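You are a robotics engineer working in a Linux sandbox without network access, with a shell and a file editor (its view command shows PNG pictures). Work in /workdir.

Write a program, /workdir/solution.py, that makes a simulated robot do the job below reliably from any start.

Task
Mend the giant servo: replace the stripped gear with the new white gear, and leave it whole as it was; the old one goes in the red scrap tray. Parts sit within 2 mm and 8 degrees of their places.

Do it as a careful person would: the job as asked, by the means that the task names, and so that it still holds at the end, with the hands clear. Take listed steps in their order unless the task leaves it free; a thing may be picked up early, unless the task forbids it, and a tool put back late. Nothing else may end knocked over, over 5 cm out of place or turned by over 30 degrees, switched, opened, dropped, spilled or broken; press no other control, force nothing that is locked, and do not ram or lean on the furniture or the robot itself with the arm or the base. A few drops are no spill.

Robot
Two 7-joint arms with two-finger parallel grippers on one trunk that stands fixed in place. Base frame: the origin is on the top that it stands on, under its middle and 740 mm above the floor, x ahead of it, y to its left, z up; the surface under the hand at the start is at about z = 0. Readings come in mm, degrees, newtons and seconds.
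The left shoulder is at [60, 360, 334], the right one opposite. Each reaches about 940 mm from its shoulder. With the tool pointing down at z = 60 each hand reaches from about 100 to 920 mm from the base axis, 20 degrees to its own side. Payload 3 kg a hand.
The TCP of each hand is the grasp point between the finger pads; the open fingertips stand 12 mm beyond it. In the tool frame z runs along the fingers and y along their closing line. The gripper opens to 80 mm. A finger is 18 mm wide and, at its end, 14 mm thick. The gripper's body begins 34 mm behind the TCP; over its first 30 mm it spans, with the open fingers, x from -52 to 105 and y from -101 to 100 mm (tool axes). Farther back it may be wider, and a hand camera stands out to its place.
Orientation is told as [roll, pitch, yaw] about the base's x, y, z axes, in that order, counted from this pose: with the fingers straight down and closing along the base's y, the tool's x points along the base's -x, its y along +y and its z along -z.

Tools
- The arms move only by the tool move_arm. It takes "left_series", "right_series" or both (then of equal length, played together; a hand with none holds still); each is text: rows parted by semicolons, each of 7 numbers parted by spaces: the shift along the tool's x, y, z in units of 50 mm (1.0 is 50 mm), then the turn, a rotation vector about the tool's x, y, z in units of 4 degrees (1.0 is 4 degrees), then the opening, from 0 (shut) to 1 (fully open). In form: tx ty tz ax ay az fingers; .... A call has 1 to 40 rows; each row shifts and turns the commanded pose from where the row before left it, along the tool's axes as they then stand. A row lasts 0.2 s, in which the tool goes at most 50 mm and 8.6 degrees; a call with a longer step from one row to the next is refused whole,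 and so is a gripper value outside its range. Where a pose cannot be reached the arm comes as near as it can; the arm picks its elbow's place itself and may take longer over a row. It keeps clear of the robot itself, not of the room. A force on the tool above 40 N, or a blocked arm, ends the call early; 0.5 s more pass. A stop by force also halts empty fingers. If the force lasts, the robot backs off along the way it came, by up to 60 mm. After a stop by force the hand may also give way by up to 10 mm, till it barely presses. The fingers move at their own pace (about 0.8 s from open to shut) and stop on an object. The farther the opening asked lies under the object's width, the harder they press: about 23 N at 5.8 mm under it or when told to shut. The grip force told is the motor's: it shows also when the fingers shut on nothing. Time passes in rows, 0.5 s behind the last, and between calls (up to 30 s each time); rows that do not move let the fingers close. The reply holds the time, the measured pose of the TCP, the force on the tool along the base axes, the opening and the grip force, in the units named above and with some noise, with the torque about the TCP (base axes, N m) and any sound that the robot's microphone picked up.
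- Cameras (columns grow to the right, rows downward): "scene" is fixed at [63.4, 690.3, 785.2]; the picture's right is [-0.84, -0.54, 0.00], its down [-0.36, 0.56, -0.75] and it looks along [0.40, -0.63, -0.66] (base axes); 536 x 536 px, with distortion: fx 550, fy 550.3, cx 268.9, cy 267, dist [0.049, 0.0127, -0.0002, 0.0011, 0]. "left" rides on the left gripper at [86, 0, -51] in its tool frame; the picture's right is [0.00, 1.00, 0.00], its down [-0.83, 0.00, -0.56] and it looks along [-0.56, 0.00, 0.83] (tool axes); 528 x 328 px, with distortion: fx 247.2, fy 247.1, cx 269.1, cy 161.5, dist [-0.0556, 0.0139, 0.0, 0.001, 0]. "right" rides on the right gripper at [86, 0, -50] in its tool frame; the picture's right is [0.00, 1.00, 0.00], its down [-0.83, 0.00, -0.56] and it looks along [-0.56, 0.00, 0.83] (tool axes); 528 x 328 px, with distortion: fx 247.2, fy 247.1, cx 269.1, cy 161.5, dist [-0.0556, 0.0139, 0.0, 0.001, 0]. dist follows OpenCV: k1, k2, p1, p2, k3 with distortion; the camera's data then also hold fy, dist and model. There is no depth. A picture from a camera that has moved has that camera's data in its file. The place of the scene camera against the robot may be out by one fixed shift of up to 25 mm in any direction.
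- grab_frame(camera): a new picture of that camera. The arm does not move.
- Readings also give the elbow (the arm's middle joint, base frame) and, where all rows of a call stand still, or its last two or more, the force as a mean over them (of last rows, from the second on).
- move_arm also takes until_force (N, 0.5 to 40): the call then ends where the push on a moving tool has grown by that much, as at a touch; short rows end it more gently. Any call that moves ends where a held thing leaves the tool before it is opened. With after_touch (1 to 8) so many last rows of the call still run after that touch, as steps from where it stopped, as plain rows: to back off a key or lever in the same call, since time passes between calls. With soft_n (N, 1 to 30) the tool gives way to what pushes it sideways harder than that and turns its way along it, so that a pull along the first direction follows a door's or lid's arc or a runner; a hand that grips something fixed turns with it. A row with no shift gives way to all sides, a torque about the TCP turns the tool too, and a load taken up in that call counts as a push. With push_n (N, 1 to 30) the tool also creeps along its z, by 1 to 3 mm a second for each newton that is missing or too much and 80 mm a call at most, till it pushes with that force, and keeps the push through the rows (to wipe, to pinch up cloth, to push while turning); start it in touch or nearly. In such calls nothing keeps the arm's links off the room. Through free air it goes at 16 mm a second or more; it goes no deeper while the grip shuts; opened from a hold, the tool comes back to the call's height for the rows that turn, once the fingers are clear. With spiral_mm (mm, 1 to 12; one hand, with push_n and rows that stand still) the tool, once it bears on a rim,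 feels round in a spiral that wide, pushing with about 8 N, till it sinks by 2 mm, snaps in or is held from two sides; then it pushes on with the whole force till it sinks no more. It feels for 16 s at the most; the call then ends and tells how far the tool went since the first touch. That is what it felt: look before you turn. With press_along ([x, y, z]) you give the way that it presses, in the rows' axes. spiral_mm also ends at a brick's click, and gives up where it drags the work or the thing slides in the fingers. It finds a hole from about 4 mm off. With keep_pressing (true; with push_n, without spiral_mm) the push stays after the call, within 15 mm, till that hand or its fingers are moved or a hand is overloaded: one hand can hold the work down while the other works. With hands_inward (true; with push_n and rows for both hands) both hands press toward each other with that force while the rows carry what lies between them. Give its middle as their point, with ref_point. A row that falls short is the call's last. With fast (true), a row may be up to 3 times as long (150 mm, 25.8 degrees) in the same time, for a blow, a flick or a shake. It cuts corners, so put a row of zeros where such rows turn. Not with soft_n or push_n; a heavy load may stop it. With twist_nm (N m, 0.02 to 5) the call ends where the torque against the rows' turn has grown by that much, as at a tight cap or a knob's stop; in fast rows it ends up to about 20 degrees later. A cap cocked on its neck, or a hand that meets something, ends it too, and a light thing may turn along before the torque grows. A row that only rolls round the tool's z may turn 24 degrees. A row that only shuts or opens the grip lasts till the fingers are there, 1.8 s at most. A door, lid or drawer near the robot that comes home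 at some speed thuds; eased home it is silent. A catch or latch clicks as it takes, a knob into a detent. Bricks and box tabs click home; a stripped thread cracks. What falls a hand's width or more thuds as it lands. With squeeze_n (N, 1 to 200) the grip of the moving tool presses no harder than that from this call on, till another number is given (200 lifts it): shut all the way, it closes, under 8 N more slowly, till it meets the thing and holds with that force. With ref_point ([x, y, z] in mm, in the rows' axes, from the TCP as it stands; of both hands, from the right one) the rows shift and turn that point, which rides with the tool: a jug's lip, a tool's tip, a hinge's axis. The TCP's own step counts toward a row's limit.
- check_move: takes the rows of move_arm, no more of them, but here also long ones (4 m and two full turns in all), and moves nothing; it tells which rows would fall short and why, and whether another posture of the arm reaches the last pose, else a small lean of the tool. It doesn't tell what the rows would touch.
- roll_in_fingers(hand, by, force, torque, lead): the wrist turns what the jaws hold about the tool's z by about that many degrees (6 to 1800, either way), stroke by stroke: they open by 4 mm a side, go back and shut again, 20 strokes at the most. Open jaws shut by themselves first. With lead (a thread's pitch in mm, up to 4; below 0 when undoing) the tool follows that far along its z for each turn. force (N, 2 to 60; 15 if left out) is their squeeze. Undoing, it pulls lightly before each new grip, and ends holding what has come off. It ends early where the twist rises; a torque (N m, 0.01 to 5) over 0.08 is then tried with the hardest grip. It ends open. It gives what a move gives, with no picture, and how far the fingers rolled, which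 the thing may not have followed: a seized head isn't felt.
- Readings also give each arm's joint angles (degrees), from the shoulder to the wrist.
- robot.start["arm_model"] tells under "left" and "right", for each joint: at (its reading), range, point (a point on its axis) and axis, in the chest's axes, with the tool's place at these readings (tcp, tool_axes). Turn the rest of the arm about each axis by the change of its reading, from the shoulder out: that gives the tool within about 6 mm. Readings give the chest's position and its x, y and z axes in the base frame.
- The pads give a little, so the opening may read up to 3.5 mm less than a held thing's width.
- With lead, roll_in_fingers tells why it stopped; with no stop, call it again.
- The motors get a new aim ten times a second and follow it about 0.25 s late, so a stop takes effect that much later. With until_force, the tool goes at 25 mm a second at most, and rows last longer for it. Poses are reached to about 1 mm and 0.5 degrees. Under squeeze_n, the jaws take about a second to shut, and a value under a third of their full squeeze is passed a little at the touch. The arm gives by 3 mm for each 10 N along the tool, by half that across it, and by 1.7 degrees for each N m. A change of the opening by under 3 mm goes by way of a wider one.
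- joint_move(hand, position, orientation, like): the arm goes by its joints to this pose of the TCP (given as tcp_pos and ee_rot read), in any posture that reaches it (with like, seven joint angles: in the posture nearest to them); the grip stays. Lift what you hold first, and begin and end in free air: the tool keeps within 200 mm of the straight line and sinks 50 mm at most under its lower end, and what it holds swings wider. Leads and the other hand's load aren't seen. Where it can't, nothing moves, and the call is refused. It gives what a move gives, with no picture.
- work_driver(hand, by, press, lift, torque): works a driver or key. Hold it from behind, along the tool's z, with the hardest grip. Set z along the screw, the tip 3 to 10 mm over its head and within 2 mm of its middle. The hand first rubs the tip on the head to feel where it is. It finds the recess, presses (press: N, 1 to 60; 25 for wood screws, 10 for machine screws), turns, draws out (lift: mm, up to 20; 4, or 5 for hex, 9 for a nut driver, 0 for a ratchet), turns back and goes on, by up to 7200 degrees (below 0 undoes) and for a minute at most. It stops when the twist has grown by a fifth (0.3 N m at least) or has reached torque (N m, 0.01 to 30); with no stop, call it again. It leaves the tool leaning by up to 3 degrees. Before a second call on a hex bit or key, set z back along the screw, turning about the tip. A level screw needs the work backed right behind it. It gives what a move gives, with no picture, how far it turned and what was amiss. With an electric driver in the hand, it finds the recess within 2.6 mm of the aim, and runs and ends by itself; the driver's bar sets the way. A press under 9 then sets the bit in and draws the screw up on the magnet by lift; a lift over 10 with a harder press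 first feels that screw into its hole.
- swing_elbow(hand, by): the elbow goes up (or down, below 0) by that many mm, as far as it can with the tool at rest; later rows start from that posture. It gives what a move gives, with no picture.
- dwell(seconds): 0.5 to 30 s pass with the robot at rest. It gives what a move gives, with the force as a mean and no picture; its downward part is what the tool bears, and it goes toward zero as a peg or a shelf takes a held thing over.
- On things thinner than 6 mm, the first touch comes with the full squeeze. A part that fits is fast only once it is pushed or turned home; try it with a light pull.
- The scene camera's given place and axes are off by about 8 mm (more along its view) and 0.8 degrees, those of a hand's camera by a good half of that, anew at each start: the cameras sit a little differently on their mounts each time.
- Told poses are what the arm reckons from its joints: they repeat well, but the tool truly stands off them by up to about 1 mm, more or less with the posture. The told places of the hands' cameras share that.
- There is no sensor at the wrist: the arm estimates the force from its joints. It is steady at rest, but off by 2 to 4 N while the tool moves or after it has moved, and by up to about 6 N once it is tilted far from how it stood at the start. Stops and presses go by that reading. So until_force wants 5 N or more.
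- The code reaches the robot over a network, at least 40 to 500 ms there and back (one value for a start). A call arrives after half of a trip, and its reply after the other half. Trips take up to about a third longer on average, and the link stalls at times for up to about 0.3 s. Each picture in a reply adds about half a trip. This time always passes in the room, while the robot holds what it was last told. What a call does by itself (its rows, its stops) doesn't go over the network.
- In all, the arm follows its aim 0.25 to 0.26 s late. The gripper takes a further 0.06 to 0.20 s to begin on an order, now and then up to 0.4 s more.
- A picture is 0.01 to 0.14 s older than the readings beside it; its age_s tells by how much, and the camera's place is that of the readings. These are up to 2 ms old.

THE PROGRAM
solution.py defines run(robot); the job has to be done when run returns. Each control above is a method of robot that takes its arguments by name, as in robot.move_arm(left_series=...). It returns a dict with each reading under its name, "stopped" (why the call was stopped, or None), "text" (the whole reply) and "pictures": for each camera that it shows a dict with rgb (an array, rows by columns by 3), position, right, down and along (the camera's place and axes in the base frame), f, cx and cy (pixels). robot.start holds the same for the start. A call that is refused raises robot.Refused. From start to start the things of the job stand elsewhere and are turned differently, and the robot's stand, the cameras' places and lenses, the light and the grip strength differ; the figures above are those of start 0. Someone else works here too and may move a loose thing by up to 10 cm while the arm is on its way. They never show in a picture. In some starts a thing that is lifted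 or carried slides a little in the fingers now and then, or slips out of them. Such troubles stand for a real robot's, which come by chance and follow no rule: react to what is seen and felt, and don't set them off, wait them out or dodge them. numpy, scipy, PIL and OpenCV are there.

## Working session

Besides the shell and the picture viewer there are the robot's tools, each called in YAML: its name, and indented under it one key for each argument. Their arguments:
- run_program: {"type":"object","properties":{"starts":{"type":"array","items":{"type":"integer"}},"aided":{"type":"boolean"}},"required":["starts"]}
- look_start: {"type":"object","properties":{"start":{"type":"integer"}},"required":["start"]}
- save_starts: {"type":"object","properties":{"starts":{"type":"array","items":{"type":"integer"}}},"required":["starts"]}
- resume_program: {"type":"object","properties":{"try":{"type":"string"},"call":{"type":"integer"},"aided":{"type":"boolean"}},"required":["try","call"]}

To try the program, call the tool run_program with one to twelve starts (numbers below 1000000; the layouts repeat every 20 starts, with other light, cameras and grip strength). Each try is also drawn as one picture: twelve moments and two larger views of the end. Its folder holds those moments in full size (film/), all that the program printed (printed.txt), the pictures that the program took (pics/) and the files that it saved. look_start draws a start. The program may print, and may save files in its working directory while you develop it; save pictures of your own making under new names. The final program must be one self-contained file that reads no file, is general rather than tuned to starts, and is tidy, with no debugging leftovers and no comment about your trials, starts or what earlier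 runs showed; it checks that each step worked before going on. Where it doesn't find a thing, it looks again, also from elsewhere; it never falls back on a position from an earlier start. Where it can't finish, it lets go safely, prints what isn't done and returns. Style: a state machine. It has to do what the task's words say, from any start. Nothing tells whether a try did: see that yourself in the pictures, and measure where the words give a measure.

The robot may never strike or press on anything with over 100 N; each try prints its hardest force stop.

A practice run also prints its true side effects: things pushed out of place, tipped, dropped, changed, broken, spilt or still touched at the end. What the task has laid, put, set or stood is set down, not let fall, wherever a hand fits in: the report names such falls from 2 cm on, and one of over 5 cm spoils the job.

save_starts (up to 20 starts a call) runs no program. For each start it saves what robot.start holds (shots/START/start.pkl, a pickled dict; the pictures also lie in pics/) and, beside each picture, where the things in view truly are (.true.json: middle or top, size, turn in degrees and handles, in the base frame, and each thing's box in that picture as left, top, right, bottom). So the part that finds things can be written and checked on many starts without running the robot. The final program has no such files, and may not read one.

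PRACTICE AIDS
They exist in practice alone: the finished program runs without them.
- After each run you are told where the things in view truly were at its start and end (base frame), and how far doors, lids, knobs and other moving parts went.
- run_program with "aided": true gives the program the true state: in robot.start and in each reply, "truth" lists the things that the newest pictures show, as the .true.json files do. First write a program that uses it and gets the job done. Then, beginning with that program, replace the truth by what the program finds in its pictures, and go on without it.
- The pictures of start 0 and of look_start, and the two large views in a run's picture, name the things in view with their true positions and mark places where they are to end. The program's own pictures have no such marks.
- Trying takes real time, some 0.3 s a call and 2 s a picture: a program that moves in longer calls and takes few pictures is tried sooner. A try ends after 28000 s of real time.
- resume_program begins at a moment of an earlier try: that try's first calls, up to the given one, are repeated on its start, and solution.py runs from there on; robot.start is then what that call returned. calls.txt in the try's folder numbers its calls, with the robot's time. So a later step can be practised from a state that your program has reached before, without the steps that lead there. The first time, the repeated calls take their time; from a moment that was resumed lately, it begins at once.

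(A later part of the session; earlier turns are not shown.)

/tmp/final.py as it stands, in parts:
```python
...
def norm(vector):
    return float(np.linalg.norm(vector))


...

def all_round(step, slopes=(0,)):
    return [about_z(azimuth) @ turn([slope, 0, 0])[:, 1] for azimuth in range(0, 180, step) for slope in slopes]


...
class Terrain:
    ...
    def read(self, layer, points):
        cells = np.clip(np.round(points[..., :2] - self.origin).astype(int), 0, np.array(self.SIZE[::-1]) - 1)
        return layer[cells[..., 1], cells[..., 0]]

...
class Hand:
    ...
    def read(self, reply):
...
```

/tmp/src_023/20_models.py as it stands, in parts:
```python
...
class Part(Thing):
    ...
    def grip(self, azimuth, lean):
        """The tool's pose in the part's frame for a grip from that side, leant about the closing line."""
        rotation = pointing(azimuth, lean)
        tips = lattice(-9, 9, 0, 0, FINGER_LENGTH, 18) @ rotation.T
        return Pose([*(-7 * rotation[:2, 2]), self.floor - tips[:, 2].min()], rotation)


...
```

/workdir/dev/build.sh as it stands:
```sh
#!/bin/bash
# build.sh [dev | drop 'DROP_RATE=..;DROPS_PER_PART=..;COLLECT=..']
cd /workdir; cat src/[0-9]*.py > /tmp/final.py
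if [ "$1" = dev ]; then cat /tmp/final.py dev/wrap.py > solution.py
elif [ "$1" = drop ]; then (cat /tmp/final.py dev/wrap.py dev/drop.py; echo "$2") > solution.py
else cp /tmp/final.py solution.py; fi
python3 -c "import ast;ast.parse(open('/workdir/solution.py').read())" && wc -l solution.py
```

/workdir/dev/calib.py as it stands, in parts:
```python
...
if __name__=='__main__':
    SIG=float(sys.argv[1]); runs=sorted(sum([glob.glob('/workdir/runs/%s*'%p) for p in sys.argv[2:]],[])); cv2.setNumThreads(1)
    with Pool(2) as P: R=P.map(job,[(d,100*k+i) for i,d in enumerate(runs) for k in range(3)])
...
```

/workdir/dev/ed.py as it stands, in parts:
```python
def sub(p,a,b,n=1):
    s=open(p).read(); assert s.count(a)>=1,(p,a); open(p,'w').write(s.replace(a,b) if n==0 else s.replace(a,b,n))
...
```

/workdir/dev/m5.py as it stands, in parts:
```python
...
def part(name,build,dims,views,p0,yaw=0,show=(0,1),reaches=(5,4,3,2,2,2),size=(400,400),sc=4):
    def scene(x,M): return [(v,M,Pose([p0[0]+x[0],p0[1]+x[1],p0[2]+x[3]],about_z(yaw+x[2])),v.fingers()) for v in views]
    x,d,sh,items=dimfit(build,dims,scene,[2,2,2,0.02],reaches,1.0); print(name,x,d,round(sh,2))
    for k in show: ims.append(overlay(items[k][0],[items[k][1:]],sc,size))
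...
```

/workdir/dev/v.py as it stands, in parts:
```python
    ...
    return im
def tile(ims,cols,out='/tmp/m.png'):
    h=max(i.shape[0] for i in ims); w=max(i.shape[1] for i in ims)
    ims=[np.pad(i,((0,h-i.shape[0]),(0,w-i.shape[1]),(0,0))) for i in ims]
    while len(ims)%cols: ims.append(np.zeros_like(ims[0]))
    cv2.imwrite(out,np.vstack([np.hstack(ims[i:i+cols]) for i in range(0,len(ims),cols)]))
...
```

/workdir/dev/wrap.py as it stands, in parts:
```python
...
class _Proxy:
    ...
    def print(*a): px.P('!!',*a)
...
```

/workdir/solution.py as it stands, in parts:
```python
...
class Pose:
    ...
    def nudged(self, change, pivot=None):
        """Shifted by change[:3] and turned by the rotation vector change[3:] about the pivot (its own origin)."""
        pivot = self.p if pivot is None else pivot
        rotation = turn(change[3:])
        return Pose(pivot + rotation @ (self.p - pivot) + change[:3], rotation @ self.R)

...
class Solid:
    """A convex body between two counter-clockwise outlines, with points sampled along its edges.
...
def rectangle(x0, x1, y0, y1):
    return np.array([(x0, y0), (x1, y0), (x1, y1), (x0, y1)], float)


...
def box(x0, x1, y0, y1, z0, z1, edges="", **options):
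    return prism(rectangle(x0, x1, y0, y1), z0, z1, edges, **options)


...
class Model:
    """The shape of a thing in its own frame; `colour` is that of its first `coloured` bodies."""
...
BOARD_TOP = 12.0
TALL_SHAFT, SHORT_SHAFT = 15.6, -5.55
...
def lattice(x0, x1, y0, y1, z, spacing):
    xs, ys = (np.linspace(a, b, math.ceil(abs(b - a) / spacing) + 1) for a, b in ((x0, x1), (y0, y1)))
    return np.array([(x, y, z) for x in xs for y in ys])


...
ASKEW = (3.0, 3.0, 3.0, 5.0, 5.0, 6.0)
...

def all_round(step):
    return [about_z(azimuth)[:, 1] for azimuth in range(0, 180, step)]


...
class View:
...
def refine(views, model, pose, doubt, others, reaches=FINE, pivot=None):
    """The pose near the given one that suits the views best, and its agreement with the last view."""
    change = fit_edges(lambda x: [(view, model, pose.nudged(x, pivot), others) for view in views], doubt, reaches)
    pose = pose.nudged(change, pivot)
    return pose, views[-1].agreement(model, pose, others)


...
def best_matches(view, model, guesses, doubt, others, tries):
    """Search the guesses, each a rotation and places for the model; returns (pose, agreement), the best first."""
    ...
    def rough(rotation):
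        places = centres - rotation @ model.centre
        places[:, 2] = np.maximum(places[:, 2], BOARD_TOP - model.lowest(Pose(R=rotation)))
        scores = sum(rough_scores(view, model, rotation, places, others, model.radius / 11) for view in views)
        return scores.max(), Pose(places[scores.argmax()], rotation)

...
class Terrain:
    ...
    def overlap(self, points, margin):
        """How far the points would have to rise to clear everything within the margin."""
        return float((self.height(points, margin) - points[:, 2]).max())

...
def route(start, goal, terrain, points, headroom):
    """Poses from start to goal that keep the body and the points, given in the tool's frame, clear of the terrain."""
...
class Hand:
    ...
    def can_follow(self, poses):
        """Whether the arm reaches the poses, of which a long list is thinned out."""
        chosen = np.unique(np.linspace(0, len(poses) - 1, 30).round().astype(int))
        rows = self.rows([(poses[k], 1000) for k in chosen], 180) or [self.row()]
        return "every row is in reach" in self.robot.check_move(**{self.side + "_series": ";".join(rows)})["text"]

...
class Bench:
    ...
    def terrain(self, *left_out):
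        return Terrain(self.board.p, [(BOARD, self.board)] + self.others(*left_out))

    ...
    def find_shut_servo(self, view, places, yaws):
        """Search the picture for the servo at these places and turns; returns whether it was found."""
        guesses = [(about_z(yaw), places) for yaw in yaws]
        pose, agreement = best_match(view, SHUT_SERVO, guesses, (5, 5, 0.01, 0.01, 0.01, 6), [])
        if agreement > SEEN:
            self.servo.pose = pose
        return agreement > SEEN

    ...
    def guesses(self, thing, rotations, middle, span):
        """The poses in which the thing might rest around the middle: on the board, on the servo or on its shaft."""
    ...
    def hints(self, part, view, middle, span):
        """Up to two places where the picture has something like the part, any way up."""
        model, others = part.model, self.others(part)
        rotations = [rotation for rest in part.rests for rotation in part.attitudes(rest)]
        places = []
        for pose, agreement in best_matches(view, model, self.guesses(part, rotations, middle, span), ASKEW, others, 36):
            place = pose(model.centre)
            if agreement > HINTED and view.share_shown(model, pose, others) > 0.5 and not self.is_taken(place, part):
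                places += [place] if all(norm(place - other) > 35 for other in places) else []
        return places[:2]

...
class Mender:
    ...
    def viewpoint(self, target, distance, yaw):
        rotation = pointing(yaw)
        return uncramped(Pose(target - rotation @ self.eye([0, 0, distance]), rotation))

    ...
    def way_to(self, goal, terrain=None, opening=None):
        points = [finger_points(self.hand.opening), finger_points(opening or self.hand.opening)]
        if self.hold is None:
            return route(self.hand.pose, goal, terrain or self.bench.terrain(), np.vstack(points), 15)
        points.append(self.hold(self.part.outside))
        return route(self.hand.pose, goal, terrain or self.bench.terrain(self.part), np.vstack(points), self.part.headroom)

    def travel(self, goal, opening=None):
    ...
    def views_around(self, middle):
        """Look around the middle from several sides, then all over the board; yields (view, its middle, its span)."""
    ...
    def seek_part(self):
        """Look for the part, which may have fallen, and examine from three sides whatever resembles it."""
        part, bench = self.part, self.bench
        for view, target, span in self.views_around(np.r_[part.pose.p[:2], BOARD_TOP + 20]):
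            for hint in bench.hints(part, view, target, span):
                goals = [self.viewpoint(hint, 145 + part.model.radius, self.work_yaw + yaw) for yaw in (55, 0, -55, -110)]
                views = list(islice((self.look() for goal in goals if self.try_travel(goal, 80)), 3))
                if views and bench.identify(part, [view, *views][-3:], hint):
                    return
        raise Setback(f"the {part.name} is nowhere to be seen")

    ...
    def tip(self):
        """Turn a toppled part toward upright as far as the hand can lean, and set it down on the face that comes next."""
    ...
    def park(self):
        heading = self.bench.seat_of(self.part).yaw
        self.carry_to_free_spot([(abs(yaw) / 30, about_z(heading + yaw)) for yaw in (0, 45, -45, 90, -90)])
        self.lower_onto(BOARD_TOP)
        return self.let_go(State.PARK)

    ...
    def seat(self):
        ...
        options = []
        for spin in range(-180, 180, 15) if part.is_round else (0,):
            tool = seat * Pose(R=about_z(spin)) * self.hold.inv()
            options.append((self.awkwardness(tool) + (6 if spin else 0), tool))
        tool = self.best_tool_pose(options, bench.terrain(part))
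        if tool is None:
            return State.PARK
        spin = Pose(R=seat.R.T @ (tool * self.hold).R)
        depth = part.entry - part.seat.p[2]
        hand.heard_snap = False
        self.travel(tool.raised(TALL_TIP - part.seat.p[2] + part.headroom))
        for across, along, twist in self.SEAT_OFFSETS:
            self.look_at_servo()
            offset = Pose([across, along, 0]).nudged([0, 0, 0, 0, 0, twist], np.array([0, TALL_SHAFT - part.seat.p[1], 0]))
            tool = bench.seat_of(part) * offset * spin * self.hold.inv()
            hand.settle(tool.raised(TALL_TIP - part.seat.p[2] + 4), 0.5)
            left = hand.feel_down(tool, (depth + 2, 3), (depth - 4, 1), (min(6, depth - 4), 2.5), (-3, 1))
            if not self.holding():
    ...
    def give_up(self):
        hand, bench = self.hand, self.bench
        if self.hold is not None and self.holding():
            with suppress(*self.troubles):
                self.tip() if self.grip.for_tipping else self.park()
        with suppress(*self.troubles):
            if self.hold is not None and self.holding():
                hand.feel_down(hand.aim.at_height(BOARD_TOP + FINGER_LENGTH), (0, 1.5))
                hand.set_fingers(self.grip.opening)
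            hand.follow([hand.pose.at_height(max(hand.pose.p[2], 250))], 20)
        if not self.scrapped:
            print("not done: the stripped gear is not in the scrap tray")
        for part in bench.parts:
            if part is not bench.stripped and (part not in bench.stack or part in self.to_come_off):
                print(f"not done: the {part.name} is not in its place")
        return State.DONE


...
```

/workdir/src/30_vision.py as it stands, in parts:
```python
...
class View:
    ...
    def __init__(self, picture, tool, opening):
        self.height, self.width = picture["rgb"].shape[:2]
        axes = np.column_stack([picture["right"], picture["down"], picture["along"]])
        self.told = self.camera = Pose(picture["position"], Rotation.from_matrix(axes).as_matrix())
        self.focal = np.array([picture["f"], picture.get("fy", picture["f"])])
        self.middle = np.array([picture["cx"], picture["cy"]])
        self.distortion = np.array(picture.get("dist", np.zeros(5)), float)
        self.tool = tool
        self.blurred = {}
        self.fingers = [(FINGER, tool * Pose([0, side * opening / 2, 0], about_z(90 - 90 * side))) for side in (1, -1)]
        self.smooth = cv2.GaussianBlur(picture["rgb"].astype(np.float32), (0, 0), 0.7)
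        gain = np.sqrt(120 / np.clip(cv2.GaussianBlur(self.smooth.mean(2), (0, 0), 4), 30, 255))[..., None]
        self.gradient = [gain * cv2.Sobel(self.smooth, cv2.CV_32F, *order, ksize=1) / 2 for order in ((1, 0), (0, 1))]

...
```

```bash
cd /workdir && for f in src/*.py; do awk -v f=$f 'length>120 {print f":"NR": "length": "$0}' $f; done; cat dev/ed.py; cat src/[0-9]*.py > /tmp/final.py; python3 - <<'E'
import ast,re,collections
s=open('/tmp/final.py').read()
t=ast.parse(s)
names=collections.Counter(re.findall(r'[A-Za-z_][A-Za-z_0-9]*',s))
defs=set()
for n in ast.walk(t):
    if isinstance(n,(ast.FunctionDef,ast.ClassDef)): defs.add(n.name)
    if isinstance(n,ast.Name) and isinstance(n.ctx,ast.Store): defs.add(n.id)
    if isinstance(n,ast.Attribute) and isinstance(n.ctx,ast.Store): defs.add(n.attr)
    if isinstance(n,ast.arg): defs.add(n.arg)
    if isinstance(n,ast.alias): defs.add(n.asname or n.name)
print([d for d in defs if names[d]<2])
# unused locals and args
for f in ast.walk(t):
    if isinstance(f,ast.FunctionDef):
        st=set();ld=set()
        for n in ast.walk(f):
            if isinstance(n,ast.Name): (st if isinstance(n.ctx,ast.Store) else ld).add(n.id)
            if isinstance(n,ast.arg): st.add(n.arg)
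        u=st-ld-{'_','self'}
        if u: print(f.name,u)
# attributes only stored
st=collections.Counter();ld=collections.Counter()
for n in ast.walk(t):
    if isinstance(n,ast.Attribute): (st if isinstance(n.ctx,ast.Store) else ld)[n.attr]+=1
print([a for a in st if not ld[a]])
E
```

```text
src/20_models.py:78: 121: FINGER = Model(box(-9, 9, 0, 14.3, -7.5, 9.7), Solid(rectangle(-11, 11, 25, 41), -36, rectangle(-9, 9, 9.5, 16.5), -7.5))
src/50_job.py:94: 122:         pose, agreement = refine([view], thing.model, pose, np.multiply(thing.doubt, (1, 1, 0.01, 0.01, 0.01, 1)), others)
src/50_job.py:149: 121:         for pose, agreement in best_matches(view, model, self.guesses(part, rotations, middle, span), ASKEW, others, 36):
src/50_job.py:202: 122:     SEAT_OFFSETS = ((0, 0, 0), (0, 0, 0), (0, 1.2, 0), (0, -1.2, 0), (1.2, 0, 0), (-1.2, 0, 0), (0, 0, 1.5), (0, 0, -1.5),
src/50_job.py:265: 123:         return route(self.hand.pose, goal, terrain or self.bench.terrain(self.part), np.vstack(points), self.part.headroom)
src/50_job.py:273: 121:         if self.bench.terrain().overlap(points, 12) > -6 or not self.hand.can_follow(self.way_to(goal, opening=opening)):
src/50_job.py:370: 122:                 goals = [self.viewpoint(hint, 145 + part.model.radius, self.work_yaw + yaw) for yaw in (55, 0, -55, -110)]
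src/50_job.py:418: 121:                 bench.find_shut_servo(views[-1], rough(lattice(-20, 20, -20, 20, 0, 2)), rough.yaw + np.arange(-6, 7, 3))
src/50_job.py:529: 122:         """Turn a toppled part toward upright as far as the hand can lean, and set it down on the face that comes next."""
src/50_job.py:589: 123:             offset = Pose([across, along, 0]).nudged([0, 0, 0, 0, 0, twist], np.array([0, TALL_SHAFT - part.seat.p[1], 0]))
def sub(p,a,b,n=1):
    s=open(p).read(); assert s.count(a)>=1,(p,a); open(p,'w').write(s.replace(a,b) if n==0 else s.replace(a,b,n))
def between(p,a,b,new):
    s=open(p).read(); i=s.index(a); k=s.index(b,i); open(p,'w').write(s[:i]+new+s[k:])
h='/workdir/src/00_header.py'; g='/workdir/src/10_geometry.py'; o='/workdir/src/20_models.py'; vi='/workdir/src/30_vision.py'; m='/workdir/src/40_motion.py'; j='/workdir/src/50_job.py'
['__call__', 'check', 'survey', 'press', 'choose_step', 'recover', 'lift', 'give_up', '__mul__', 'find_servo', 'inspect', 'search', 'grasp', 'approach']
[]
```

```bash
cd /workdir && python3 - <<'E'
exec(open('dev/ed.py').read())
sub(o,'''FINGER = Model(box(-9, 9, 0, 14.3, -7.5, 9.7), Solid(rectangle(-11, 11, 25, 41), -36, rectangle(-9, 9, 9.5, 16.5), -7.5))
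''','''FINGER = Model(box(-9, 9, 0, 14.3, -7.5, 9.7),
               Solid(rectangle(-11, 11, 25, 41), -36, rectangle(-9, 9, 9.5, 16.5), -7.5))
''')
sub(o,'''def all_round(step, slopes=(0,)):
''','''def diameters(step, slopes=(0,)):
    """Directions across a round part, one every `step` degrees and at each of the slopes."""
''')
sub(o,'all_round(','diameters(',0)
sub(j,'''        pose, agreement = refine([view], thing.model, pose, np.multiply(thing.doubt, (1, 1, 0.01, 0.01, 0.01, 1)), others)
''','''        level_doubt = np.multiply(thing.doubt, (1, 1, 0.01, 0.01, 0.01, 1))
        pose, agreement = refine([view], thing.model, pose, level_doubt, others)
''')
sub(j,'''        places = []
        for pose, agreement in best_matches(view, model, self.guesses(part, rotations, middle, span), ASKEW, others, 36):
''','''        guesses, places = self.guesses(part, rotations, middle, span), []
        for pose, agreement in best_matches(view, model, guesses, ASKEW, others, 36):
''')
sub(j,'''    SEAT_OFFSETS = ((0, 0, 0), (0, 0, 0), (0, 1.2, 0), (0, -1.2, 0), (1.2, 0, 0), (-1.2, 0, 0), (0, 0, 1.5), (0, 0, -1.5),
                    (0, 2.4, 0), (0, -2.4, 0))
''','''    SEAT_OFFSETS = ((0, 0, 0), (0, 0, 0), (0, 1.2, 0), (0, -1.2, 0), (1.2, 0, 0), (-1.2, 0, 0),
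                    (0, 0, 1.5), (0, 0, -1.5), (0, 2.4, 0), (0, -2.4, 0))
''')
sub(j,'''        points.append(self.hold(self.part.outside))
        return route(self.hand.pose, goal, terrain or self.bench.terrain(self.part), np.vstack(points), self.part.headroom)
''','''        points = np.vstack([*points, self.hold(self.part.outside)])
        return route(self.hand.pose, goal, terrain or self.bench.terrain(self.part), points, self.part.headroom)
''')
sub(j,'''        if self.bench.terrain().overlap(points, 12) > -6 or not self.hand.can_follow(self.way_to(goal, opening=opening)):
            return False
''','''        clear = self.bench.terrain().overlap(points, 12) <= -6
        if not (clear and self.hand.can_follow(self.way_to(goal, opening=opening))):
            return False
''')
sub(j,'''        part, bench = self.part, self.bench
        for view, target, span in self.views_around(np.r_[part.pose.p[:2], BOARD_TOP + 20]):
            for hint in bench.hints(part, view, target, span):
                goals = [self.viewpoint(hint, 145 + part.model.radius, self.work_yaw + yaw) for yaw in (55, 0, -55, -110)]
''','''        part, bench = self.part, self.bench
        distance = 145 + part.model.radius
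        for view, target, span in self.views_around(np.r_[part.pose.p[:2], BOARD_TOP + 20]):
            for hint in bench.hints(part, view, target, span):
                goals = [self.viewpoint(hint, distance, self.work_yaw + yaw) for yaw in (55, 0, -55, -110)]
''')
sub(j,'''                bench.find_shut_servo(views[-1], rough(lattice(-20, 20, -20, 20, 0, 2)), rough.yaw + np.arange(-6, 7, 3))
''','''                places = rough(lattice(-20, 20, -20, 20, 0, 2))
                bench.find_shut_servo(views[-1], places, rough.yaw + np.arange(-6, 7, 3))
''')
sub(j,'''"""Turn a toppled part toward upright as far as the hand can lean, and set it down on the face that comes next."""''',
'''"""Turn a toppled part toward upright as far as the hand can lean, and set it down on its next face."""''')
sub(j,'''        depth = part.entry - part.seat.p[2]
''','''        shaft = np.array([0, TALL_SHAFT - part.seat.p[1], 0])
        depth = part.entry - part.seat.p[2]
''')
sub(j,'''nudged([0, 0, 0, 0, 0, twist], np.array([0, TALL_SHAFT - part.seat.p[1], 0]))''','''nudged([0, 0, 0, 0, 0, twist], shaft)''')
sub(j,'''            with suppress(*self.troubles):
                self.tip() if self.grip.for_tipping else self.park()
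''','''            put_down = self.tip if self.grip.for_tipping else self.park
            with suppress(*self.troubles):
                put_down()
''')
E
dev/build.sh; awk 'length>120' solution.py; grep -n "#" solution.py | head -40
```

```text
1585 solution.py
20:# ---------------------------------------------------------------- geometry
203:        grazing = 0.35 * np.linalg.norm(rays, axis=1) * np.all(self.faces == self.other_faces, axis=1)  # for marks
223:# ---------------------------------------------------------------- the things and the hand
225:# Colours as ranges of redness, yellowness and brightness, each measured against the picture's grey.
335:# In the tool's frame: the underside of the gripper's body, of the box and the camera at its sides and of the wrist,
336:# and that of all the places around the wrist which the end of the forearm may take.
343:# How far a pose (x, y, z and the turns about them) may be off before a look.
462:# ---------------------------------------------------------------- pictures
684:    for roll, flip in product((0, 90, 180, 270), (0, 180)):  # attitudes with much the same outline
689:# ---------------------------------------------------------------- room to move
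771:# ---------------------------------------------------------------- the arms
888:# ---------------------------------------------------------------- what stands where
1060:# ---------------------------------------------------------------- the job
1086:    PATIENCE = 70  # states that one step may take
1089:    # Shifts (across and along the servo) and turns that are tried in order when a part does not go home.
1121:    # ---- seeing and moving
1286:    # ---- the states
1490:                return self.let_go(State.SEAT, sink=1.5)  # the least upward tug would undo the catch
```

run_program:
  starts: [123,124,126,127,128,129]

```text
start 123: the program ran to its end; ended at 256 s after 189 calls; force stops 0; side effects: none; picture: runs/033_start123/film.png
truly, at the start (base frame, mm): white gear middle [287.0, -20.0, 27.0], turned -90.0 degrees; gear cover middle [357.0, 140.0, 89.0], turned -90.0 degrees; red servo arm middle [357.0, 156.0, 117.0], turned -90.0 degrees; red scrap tray top [387.0, -140.0, 16.0], turned -90.0 degrees; servo leaflet middle [636.0, 173.0, 133.0], turned -90.0 degrees; red scrap tray middle [387.0, -140.0, 23.0], turned -90.0 degrees; clamped giant servo middle [357.0, 140.0, 66.0], turned -90.0 degrees; servo project board middle [357.0, 140.0, 14.0], turned -90.0 degrees
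truly, at the end (base frame, mm): gear cover middle [357.0, 141.0, 89.0], turned -90.0 degrees; red servo arm middle [357.0, 156.0, 117.0], turned -90.0 degrees; stripped gear middle [386.0, -140.0, 23.0], turned -90.0 degrees; red scrap tray top [387.0, -140.0, 16.0], turned -90.0 degrees; clamped giant servo middle [357.0, 141.0, 66.0], turned -90.0 degrees; servo project board middle [357.0, 140.0, 14.0], turned -90.0 degrees; servo leaflet middle [636.0, 173.0, 133.0], turned -90.0 degrees; red scrap tray middle [387.0, -140.0, 23.0], turned -90.0 degrees; white signal plug middle [387.0, -642.0, 5.0], turned -90.0 degrees
the servo arm has shifted in the fingers
the servo is mended

start 124: the program ran to its end; ended at 307 s after 204 calls; force stops 0; side effects: none; picture: runs/033_start124/film.png
truly, at the start (base frame, mm): white gear middle [287.0, -120.0, 27.0], turned -90.0 degrees; gear cover middle [357.0, 40.0, 89.0], turned -90.0 degrees; red servo arm middle [357.0, 56.0, 117.0], turned -90.0 degrees; red scrap tray top [366.0, -77.0, 16.0], turned -1.0 degrees; servo leaflet middle [643.0, 21.0, 133.0], turned -89.0 degrees; clamped giant servo middle [357.0, 40.0, 66.0], turned -90.0 degrees; servo project board middle [357.0, 40.0, 14.0], turned -90.0 degrees; red scrap tray middle [366.0, -77.0, 23.0], turned -1.0 degrees
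truly, at the end (base frame, mm): gear cover middle [357.0, 41.0, 89.0], turned -90.0 degrees; red servo arm middle [356.0, 56.0, 117.0], turned -89.0 degrees; stripped gear middle [366.0, -78.0, 23.0], turned -89.0 degrees; red scrap tray top [366.0, -77.0, 16.0], turned -2.0 degrees; clamped giant servo middle [357.0, 41.0, 66.0], turned -90.0 degrees; servo project board middle [357.0, 40.0, 14.0], turned -90.0 degrees; red scrap tray middle [366.0, -77.0, 23.0], turned -2.0 degrees; servo leaflet middle [643.0, 21.0, 133.0], turned -89.0 degrees; white signal plug middle [387.0, -742.0, 5.0], turned -90.0 degrees
the output gear has shifted in the fingers
the white gear has shifted in the fingers
the white gear stops 2.2 mm above its seat
the white gear has shifted in the fingers
the servo is mended

start 126: the program ran to its end; ended at 279 s after 204 calls; force stops 0; side effects: none; picture: runs/033_start126/film.png
truly, at the start (base frame, mm): white gear middle [237.0, -120.0, 27.0], turned -90.0 degrees; gear cover middle [307.0, 40.0, 89.0], turned -90.0 degrees; red servo arm middle [307.0, 56.0, 117.0], turned -90.0 degrees; red scrap tray top [222.0, -211.0, 16.0], turned 62.0 degrees; servo leaflet middle [600.0, 37.0, 133.0], turned -90.0 degrees; red scrap tray middle [222.0, -211.0, 23.0], turned 62.0 degrees; clamped giant servo middle [307.0, 40.0, 66.0], turned -90.0 degrees; servo project board middle [307.0, 40.0, 14.0], turned -90.0 degrees
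truly, at the end (base frame, mm): gear cover middle [306.0, 41.0, 89.0], turned -89.0 degrees; red servo arm middle [306.0, 57.0, 117.0], turned -89.0 degrees; stripped gear middle [222.0, -211.0, 23.0], turned -89.0 degrees; red scrap tray top [222.0, -211.0, 16.0], turned 62.0 degrees; clamped giant servo middle [306.0, 41.0, 66.0], turned -90.0 degrees; servo project board middle [307.0, 40.0, 14.0], turned -90.0 degrees; servo leaflet middle [600.0, 37.0, 133.0], turned -90.0 degrees; red scrap tray middle [222.0, -211.0, 23.0], turned 62.0 degrees; white signal plug middle [337.0, -742.0, 5.0], turned -90.0 degrees
the output gear has shifted in the fingers
the servo is mended

start 127: the program ran to its end; ended at 393 s after 216 calls; force stops 0; side effects: none; picture: runs/033_start127/film.png
truly, at the start (base frame, mm): white gear middle [237.0, -20.0, 27.0], turned -90.0 degrees; gear cover middle [307.0, 140.0, 89.0], turned -90.0 degrees; red servo arm middle [307.0, 156.0, 117.0], turned -90.0 degrees; red scrap tray top [285.0, -102.0, 16.0], turned -18.0 degrees; servo leaflet middle [597.0, 135.0, 133.0], turned -90.0 degrees; red scrap tray middle [285.0, -102.0, 23.0], turned -18.0 degrees; clamped giant servo middle [307.0, 140.0, 66.0], turned -90.0 degrees; servo project board middle [307.0, 140.0, 14.0], turned -90.0 degrees
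truly, at the end (base frame, mm): gear cover middle [307.0, 141.0, 89.0], turned -90.0 degrees; red servo arm middle [307.0, 156.0, 117.0], turned -90.0 degrees; stripped gear middle [285.0, -101.0, 23.0], turned -90.0 degrees; red scrap tray top [285.0, -102.0, 16.0], turned -18.0 degrees; clamped giant servo middle [307.0, 141.0, 66.0], turned -90.0 degrees; servo project board middle [307.0, 140.0, 14.0], turned -90.0 degrees; servo leaflet middle [597.0, 135.0, 133.0], turned -90.0 degrees; red scrap tray middle [285.0, -102.0, 23.0], turned -18.0 degrees; white signal plug middle [337.0, -642.0, 5.0], turned -90.0 degrees
the servo is mended

start 128: the program ran to its end; ended at 253 s after 191 calls; force stops 0; side effects: none; picture: runs/033_start128/film.png
truly, at the start (base frame, mm): white gear middle [287.0, 30.0, 27.0], turned -90.0 degrees; gear cover middle [357.0, 190.0, 89.0], turned -90.0 degrees; red servo arm middle [357.0, 206.0, 117.0], turned -90.0 degrees; red scrap tray top [228.0, 123.0, 16.0], turned 114.0 degrees; servo leaflet middle [637.0, 209.0, 133.0], turned -90.0 degrees; clamped giant servo middle [357.0, 190.0, 66.0], turned -90.0 degrees; servo project board middle [357.0, 190.0, 14.0], turned -90.0 degrees
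truly, at the end (base frame, mm): gear cover middle [357.0, 191.0, 89.0], turned -90.0 degrees; red servo arm middle [357.0, 206.0, 117.0], turned -90.0 degrees; stripped gear middle [229.0, 125.0, 23.0], turned -110.0 degrees; red scrap tray top [228.0, 123.0, 16.0], turned 114.0 degrees; clamped giant servo middle [357.0, 191.0, 66.0], turned -90.0 degrees; servo project board middle [357.0, 190.0, 14.0], turned -90.0 degrees; red scrap tray middle [228.0, 123.0, 23.0], turned 114.0 degrees; servo leaflet middle [637.0, 209.0, 133.0], turned -90.0 degrees; white signal plug middle [387.0, -592.0, 5.0], turned -90.0 degrees
the servo is mended

start 129: the program ran to its end; ended at 305 s after 191 calls; force stops 0; side effects: none; picture: runs/033_start129/film.png
truly, at the start (base frame, mm): white gear middle [287.0, -20.0, 27.0], turned -90.0 degrees; gear cover middle [357.0, 140.0, 89.0], turned -90.0 degrees; red servo arm middle [357.0, 156.0, 117.0], turned -90.0 degrees; red scrap tray top [298.0, -115.0, 16.0], turned -109.0 degrees; servo leaflet middle [640.0, 119.0, 133.0], turned -91.0 degrees; red scrap tray middle [298.0, -115.0, 23.0], turned -109.0 degrees; clamped giant servo middle [357.0, 140.0, 66.0], turned -90.0 degrees; servo project board middle [357.0, 140.0, 14.0], turned -90.0 degrees
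truly, at the end (base frame, mm): gear cover middle [357.0, 140.0, 89.0], turned -89.0 degrees; red servo arm middle [357.0, 156.0, 117.0], turned -89.0 degrees; stripped gear middle [298.0, -115.0, 23.0], turned -91.0 degrees; red scrap tray top [298.0, -115.0, 16.0], turned -109.0 degrees; clamped giant servo middle [357.0, 140.0, 66.0], turned -90.0 degrees; servo project board middle [357.0, 140.0, 14.0], turned -90.0 degrees; servo leaflet middle [640.0, 119.0, 133.0], turned -91.0 degrees; red scrap tray middle [298.0, -115.0, 23.0], turned -109.0 degrees; white signal plug middle [387.0, -642.0, 5.0], turned -90.0 degrees
the servo is mended
```

```bash
cd /workdir; cp solution.py keep/solution_033.py; cp -r src keep/src_033; ls runs/033_start124 runs/033_start124/pics | head -120; tail -5 runs/033_start124/calls.txt | cut -c1-200; cat dev/show.py
```

```text
runs/033_start124:
calls.txt
film
film.png
pics
printed.txt
solution.py

runs/033_start124/pics:
000_left.json
000_left.png
000_right.json
000_right.png
000_scene.json
000_scene.png
006_left.json
006_left.png
009_left.json
009_left.png
011_left.json
011_left.png
014_left.json
014_left.png
016_left.json
016_left.png
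020_left.json
020_left.png
025_left.json
025_left.png
029_left.json
029_left.png
034_left.json
034_left.png
037_left.json
037_left.png
042_left.json
042_left.png
046_left.json
046_left.png
051_left.json
051_left.png
055_left.json
055_left.png
061_left.json
061_left.png
065_left.json
065_left.png
070_left.json
070_left.png
074_left.json
074_left.png
080_left.json
080_left.png
084_left.json
084_left.png
089_left.json
089_left.png
092_left.json
092_left.png
097_left.json
097_left.png
101_left.json
101_left.png
103_left.json
103_left.png
108_left.json
108_left.png
112_left.json
112_left.png
116_left.json
116_left.png
119_left.json
119_left.png
124_left.json
124_left.png
127_left.json
127_left.png
134_left.json
134_left.png
142_left.json
142_left.png
146_left.json
146_left.png
148_left.json
148_left.png
153_left.json
153_left.png
156_left.json
156_left.png
162_left.json
162_left.png
166_left.json
166_left.png
168_left.json
168_left.png
173_left.json
173_left.png
176_left.json
176_left.png
184_left.json
184_left.png
188_left.json
188_left.png
190_left.json
190_left.png
197_left.json
197_left.png
200_left.json
200_left.png
206_left.json
206_left.png
212_left.json
212_left.png
214_left.json
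214_left.png
220_left.json
220_left.png
223_left.json
223_left.png
231_left.json
200 301.1 s move_arm
201 301.3 s grab_frame
202 304.7 s move_arm
203 304.9 s grab_frame
204 306.6 s move_arm
# show.py run cols scale n n n ...  : pictures with the believed poses (before that look) drawn on them
exec(open('/workdir/dev/v.py').read())
run,cols,sc=sys.argv[1],int(sys.argv[2]),float(sys.argv[3])
ims=[]
for n in sys.argv[4:]:
    raw=n.endswith('r'); v=loadview('/workdir/runs/%s/v%03d.pkl'%(run,int(n.rstrip('r'))))
    ims.append(overlay(v,[] if raw else [(MODELS[k],p,others(v,k)) for k,p in v.poses.items()],sc))
tile(ims,cols)
```

View /workdir/runs/033_start124/film.png

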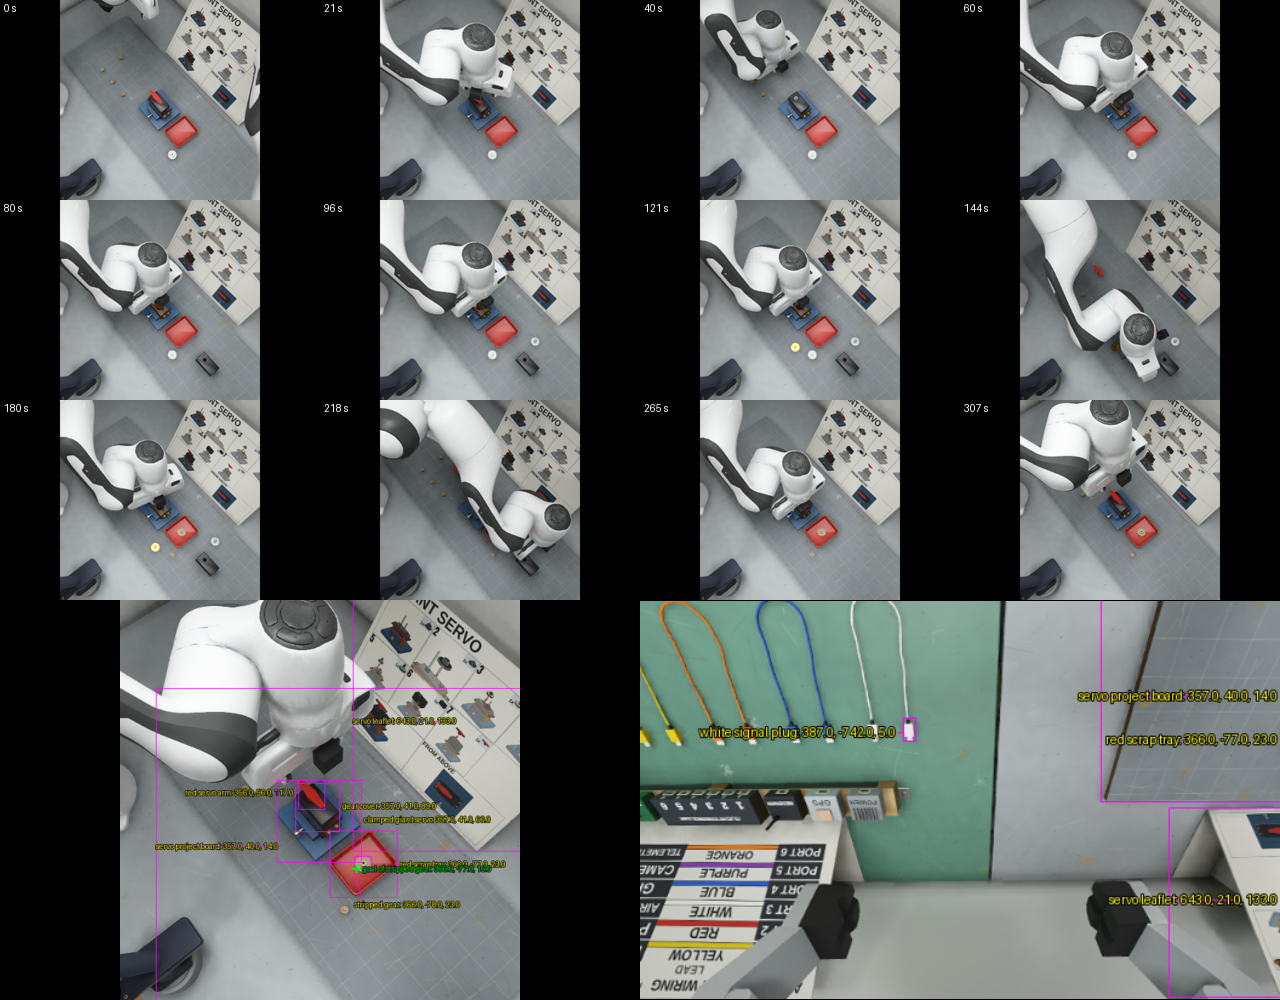

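```bash
cd /workdir && cat > dev/inner.py <<'E'
# inner.py runprefix : the last picture of the visits to the servo at which gears were seated (final builds)
import sys,glob,json,cv2,numpy as np,re,os
rows=[]
for run in sorted(sum([glob.glob('/workdir/runs/%s*'%a) for a in sys.argv[1:]],[])):
    js=sorted(glob.glob(run+'/pics/*_left.json'))
    cams=[json.load(open(f)) for f in js]
    def axis(c,z):
        p=np.array(c['position']);a=np.array(c['along']);return (p+a*(z-p[2])/a[2])[:2]
    S=axis(cams[-1],97)
    near=[]
    for c in cams:
        p=np.array(c['position']);a=np.array(c['along']);h=a[:2]/np.linalg.norm(a[:2])
        near.append(np.linalg.norm(p[:2]+86*h-S)<40 and p[2]<260)
    groups=[];
    for k,n in enumerate(near):
        if n and (k==0 or not near[k-1]): groups.append([])
        if n: groups[-1].append(k)
    print(os.path.basename(run),[len(g) for g in groups])
    ims=[]
    for g in groups[-6:-1] if len(groups[-1])==1 else groups[-5:]:
        im=cv2.imread(js[g[-1]][:-5]+'.png')[20:230,164:374].copy()
        cv2.putText(im,run[-3:]+' #'+os.path.basename(js[g[-1]])[:3],(3,12),0,0.42,(0,255,255),1);ims.append(im)
    rows.append(np.hstack(ims))
cv2.imwrite('/tmp/m.png',np.vstack(rows))
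E
python3 dev/inner.py 033
```

```text
033_start123 [3, 2, 2, 2, 2, 2, 2, 2, 2, 2, 2, 1]
033_start124 [3, 2, 2, 2, 2, 2, 3, 2, 2, 2, 2, 1]
033_start126 [3, 2, 2, 2, 2, 2, 2, 2, 2, 2, 2, 1]
033_start127 [3, 2, 2, 2, 2, 2, 2, 2, 2, 2, 2, 1]
033_start128 [3, 2, 2, 2, 2, 2, 2, 2, 2, 2, 2, 1]
033_start129 [3, 2, 2, 2, 2, 2, 2, 2, 2, 2, 2, 1]
```

View /tmp/m.png

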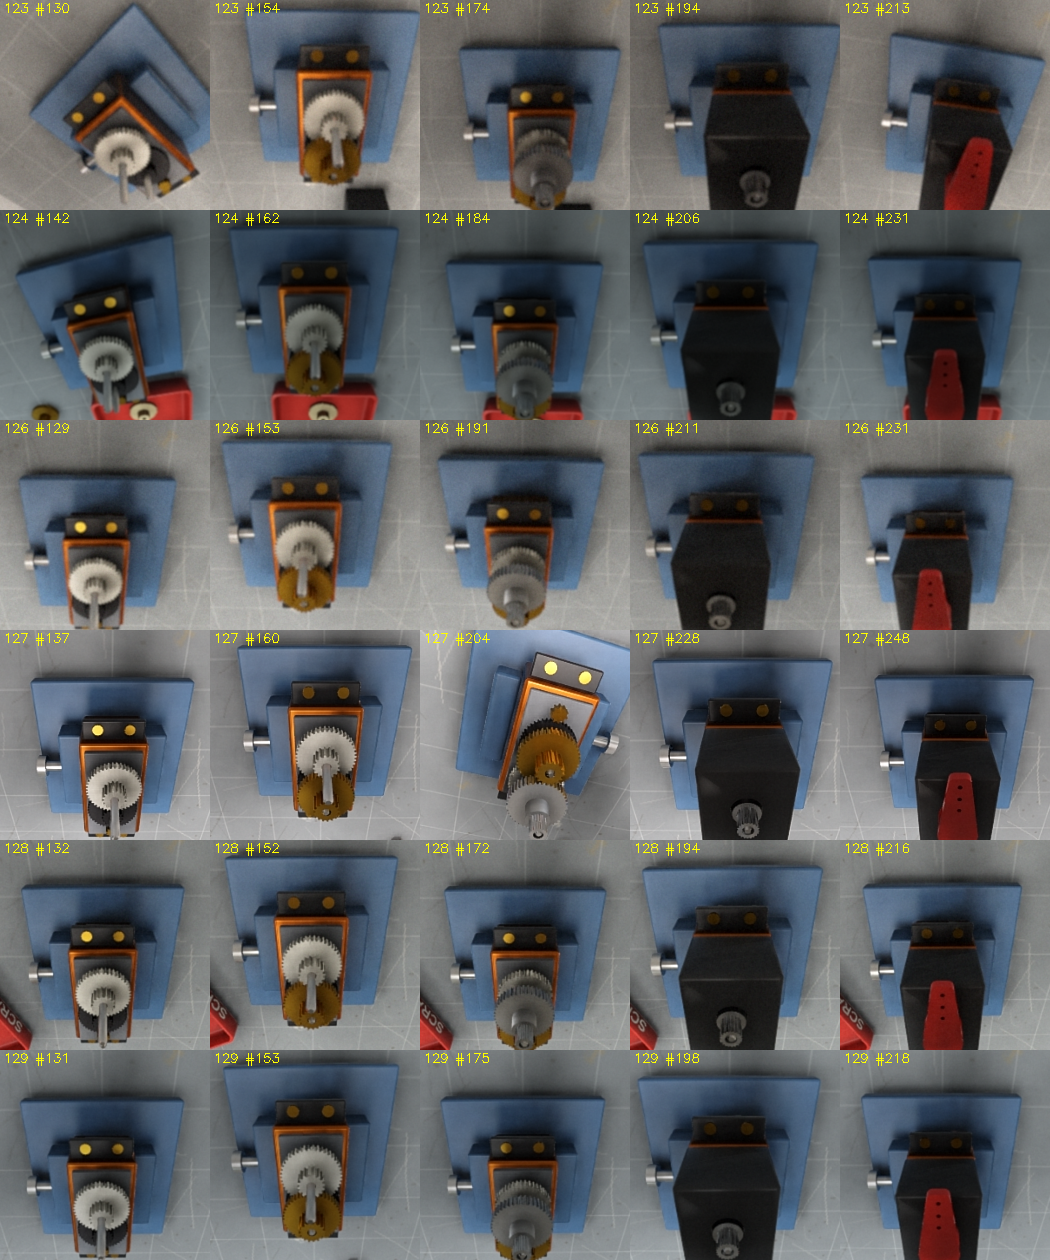

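```bash
cd /workdir && cat > dev/strip.py <<'E'
# strip.py run from to cols scale : the program's own pictures in that range
import sys,glob,os,cv2,numpy as np
args=sys.argv[3:]; cols,sc=int(sys.argv[1]),float(sys.argv[2]); ims=[]
for run,a,b in zip(args[::3],args[1::3],args[2::3]):
    for f in sorted(glob.glob('/workdir/runs/%s/pics/*_left.png'%run)):
        n=int(os.path.basename(f).split('_')[0])
        if int(a)<=n<=int(b):
            im=cv2.resize(cv2.imread(f),None,fx=sc,fy=sc,interpolation=cv2.INTER_AREA)
            cv2.putText(im,'%s #%d'%(run[-3:],n),(3,12),0,0.42,(0,255,255),1); ims.append(im)
while len(ims)%cols: ims.append(ims[0]*0)
cv2.imwrite('/tmp/m.png',np.vstack([np.hstack(ims[k:k+cols]) for k in range(0,len(ims),cols)]))
E
python3 dev/strip.py 4 0.6 033_start126 154 191 033_start127 161 204
```

```text
(no output)
```

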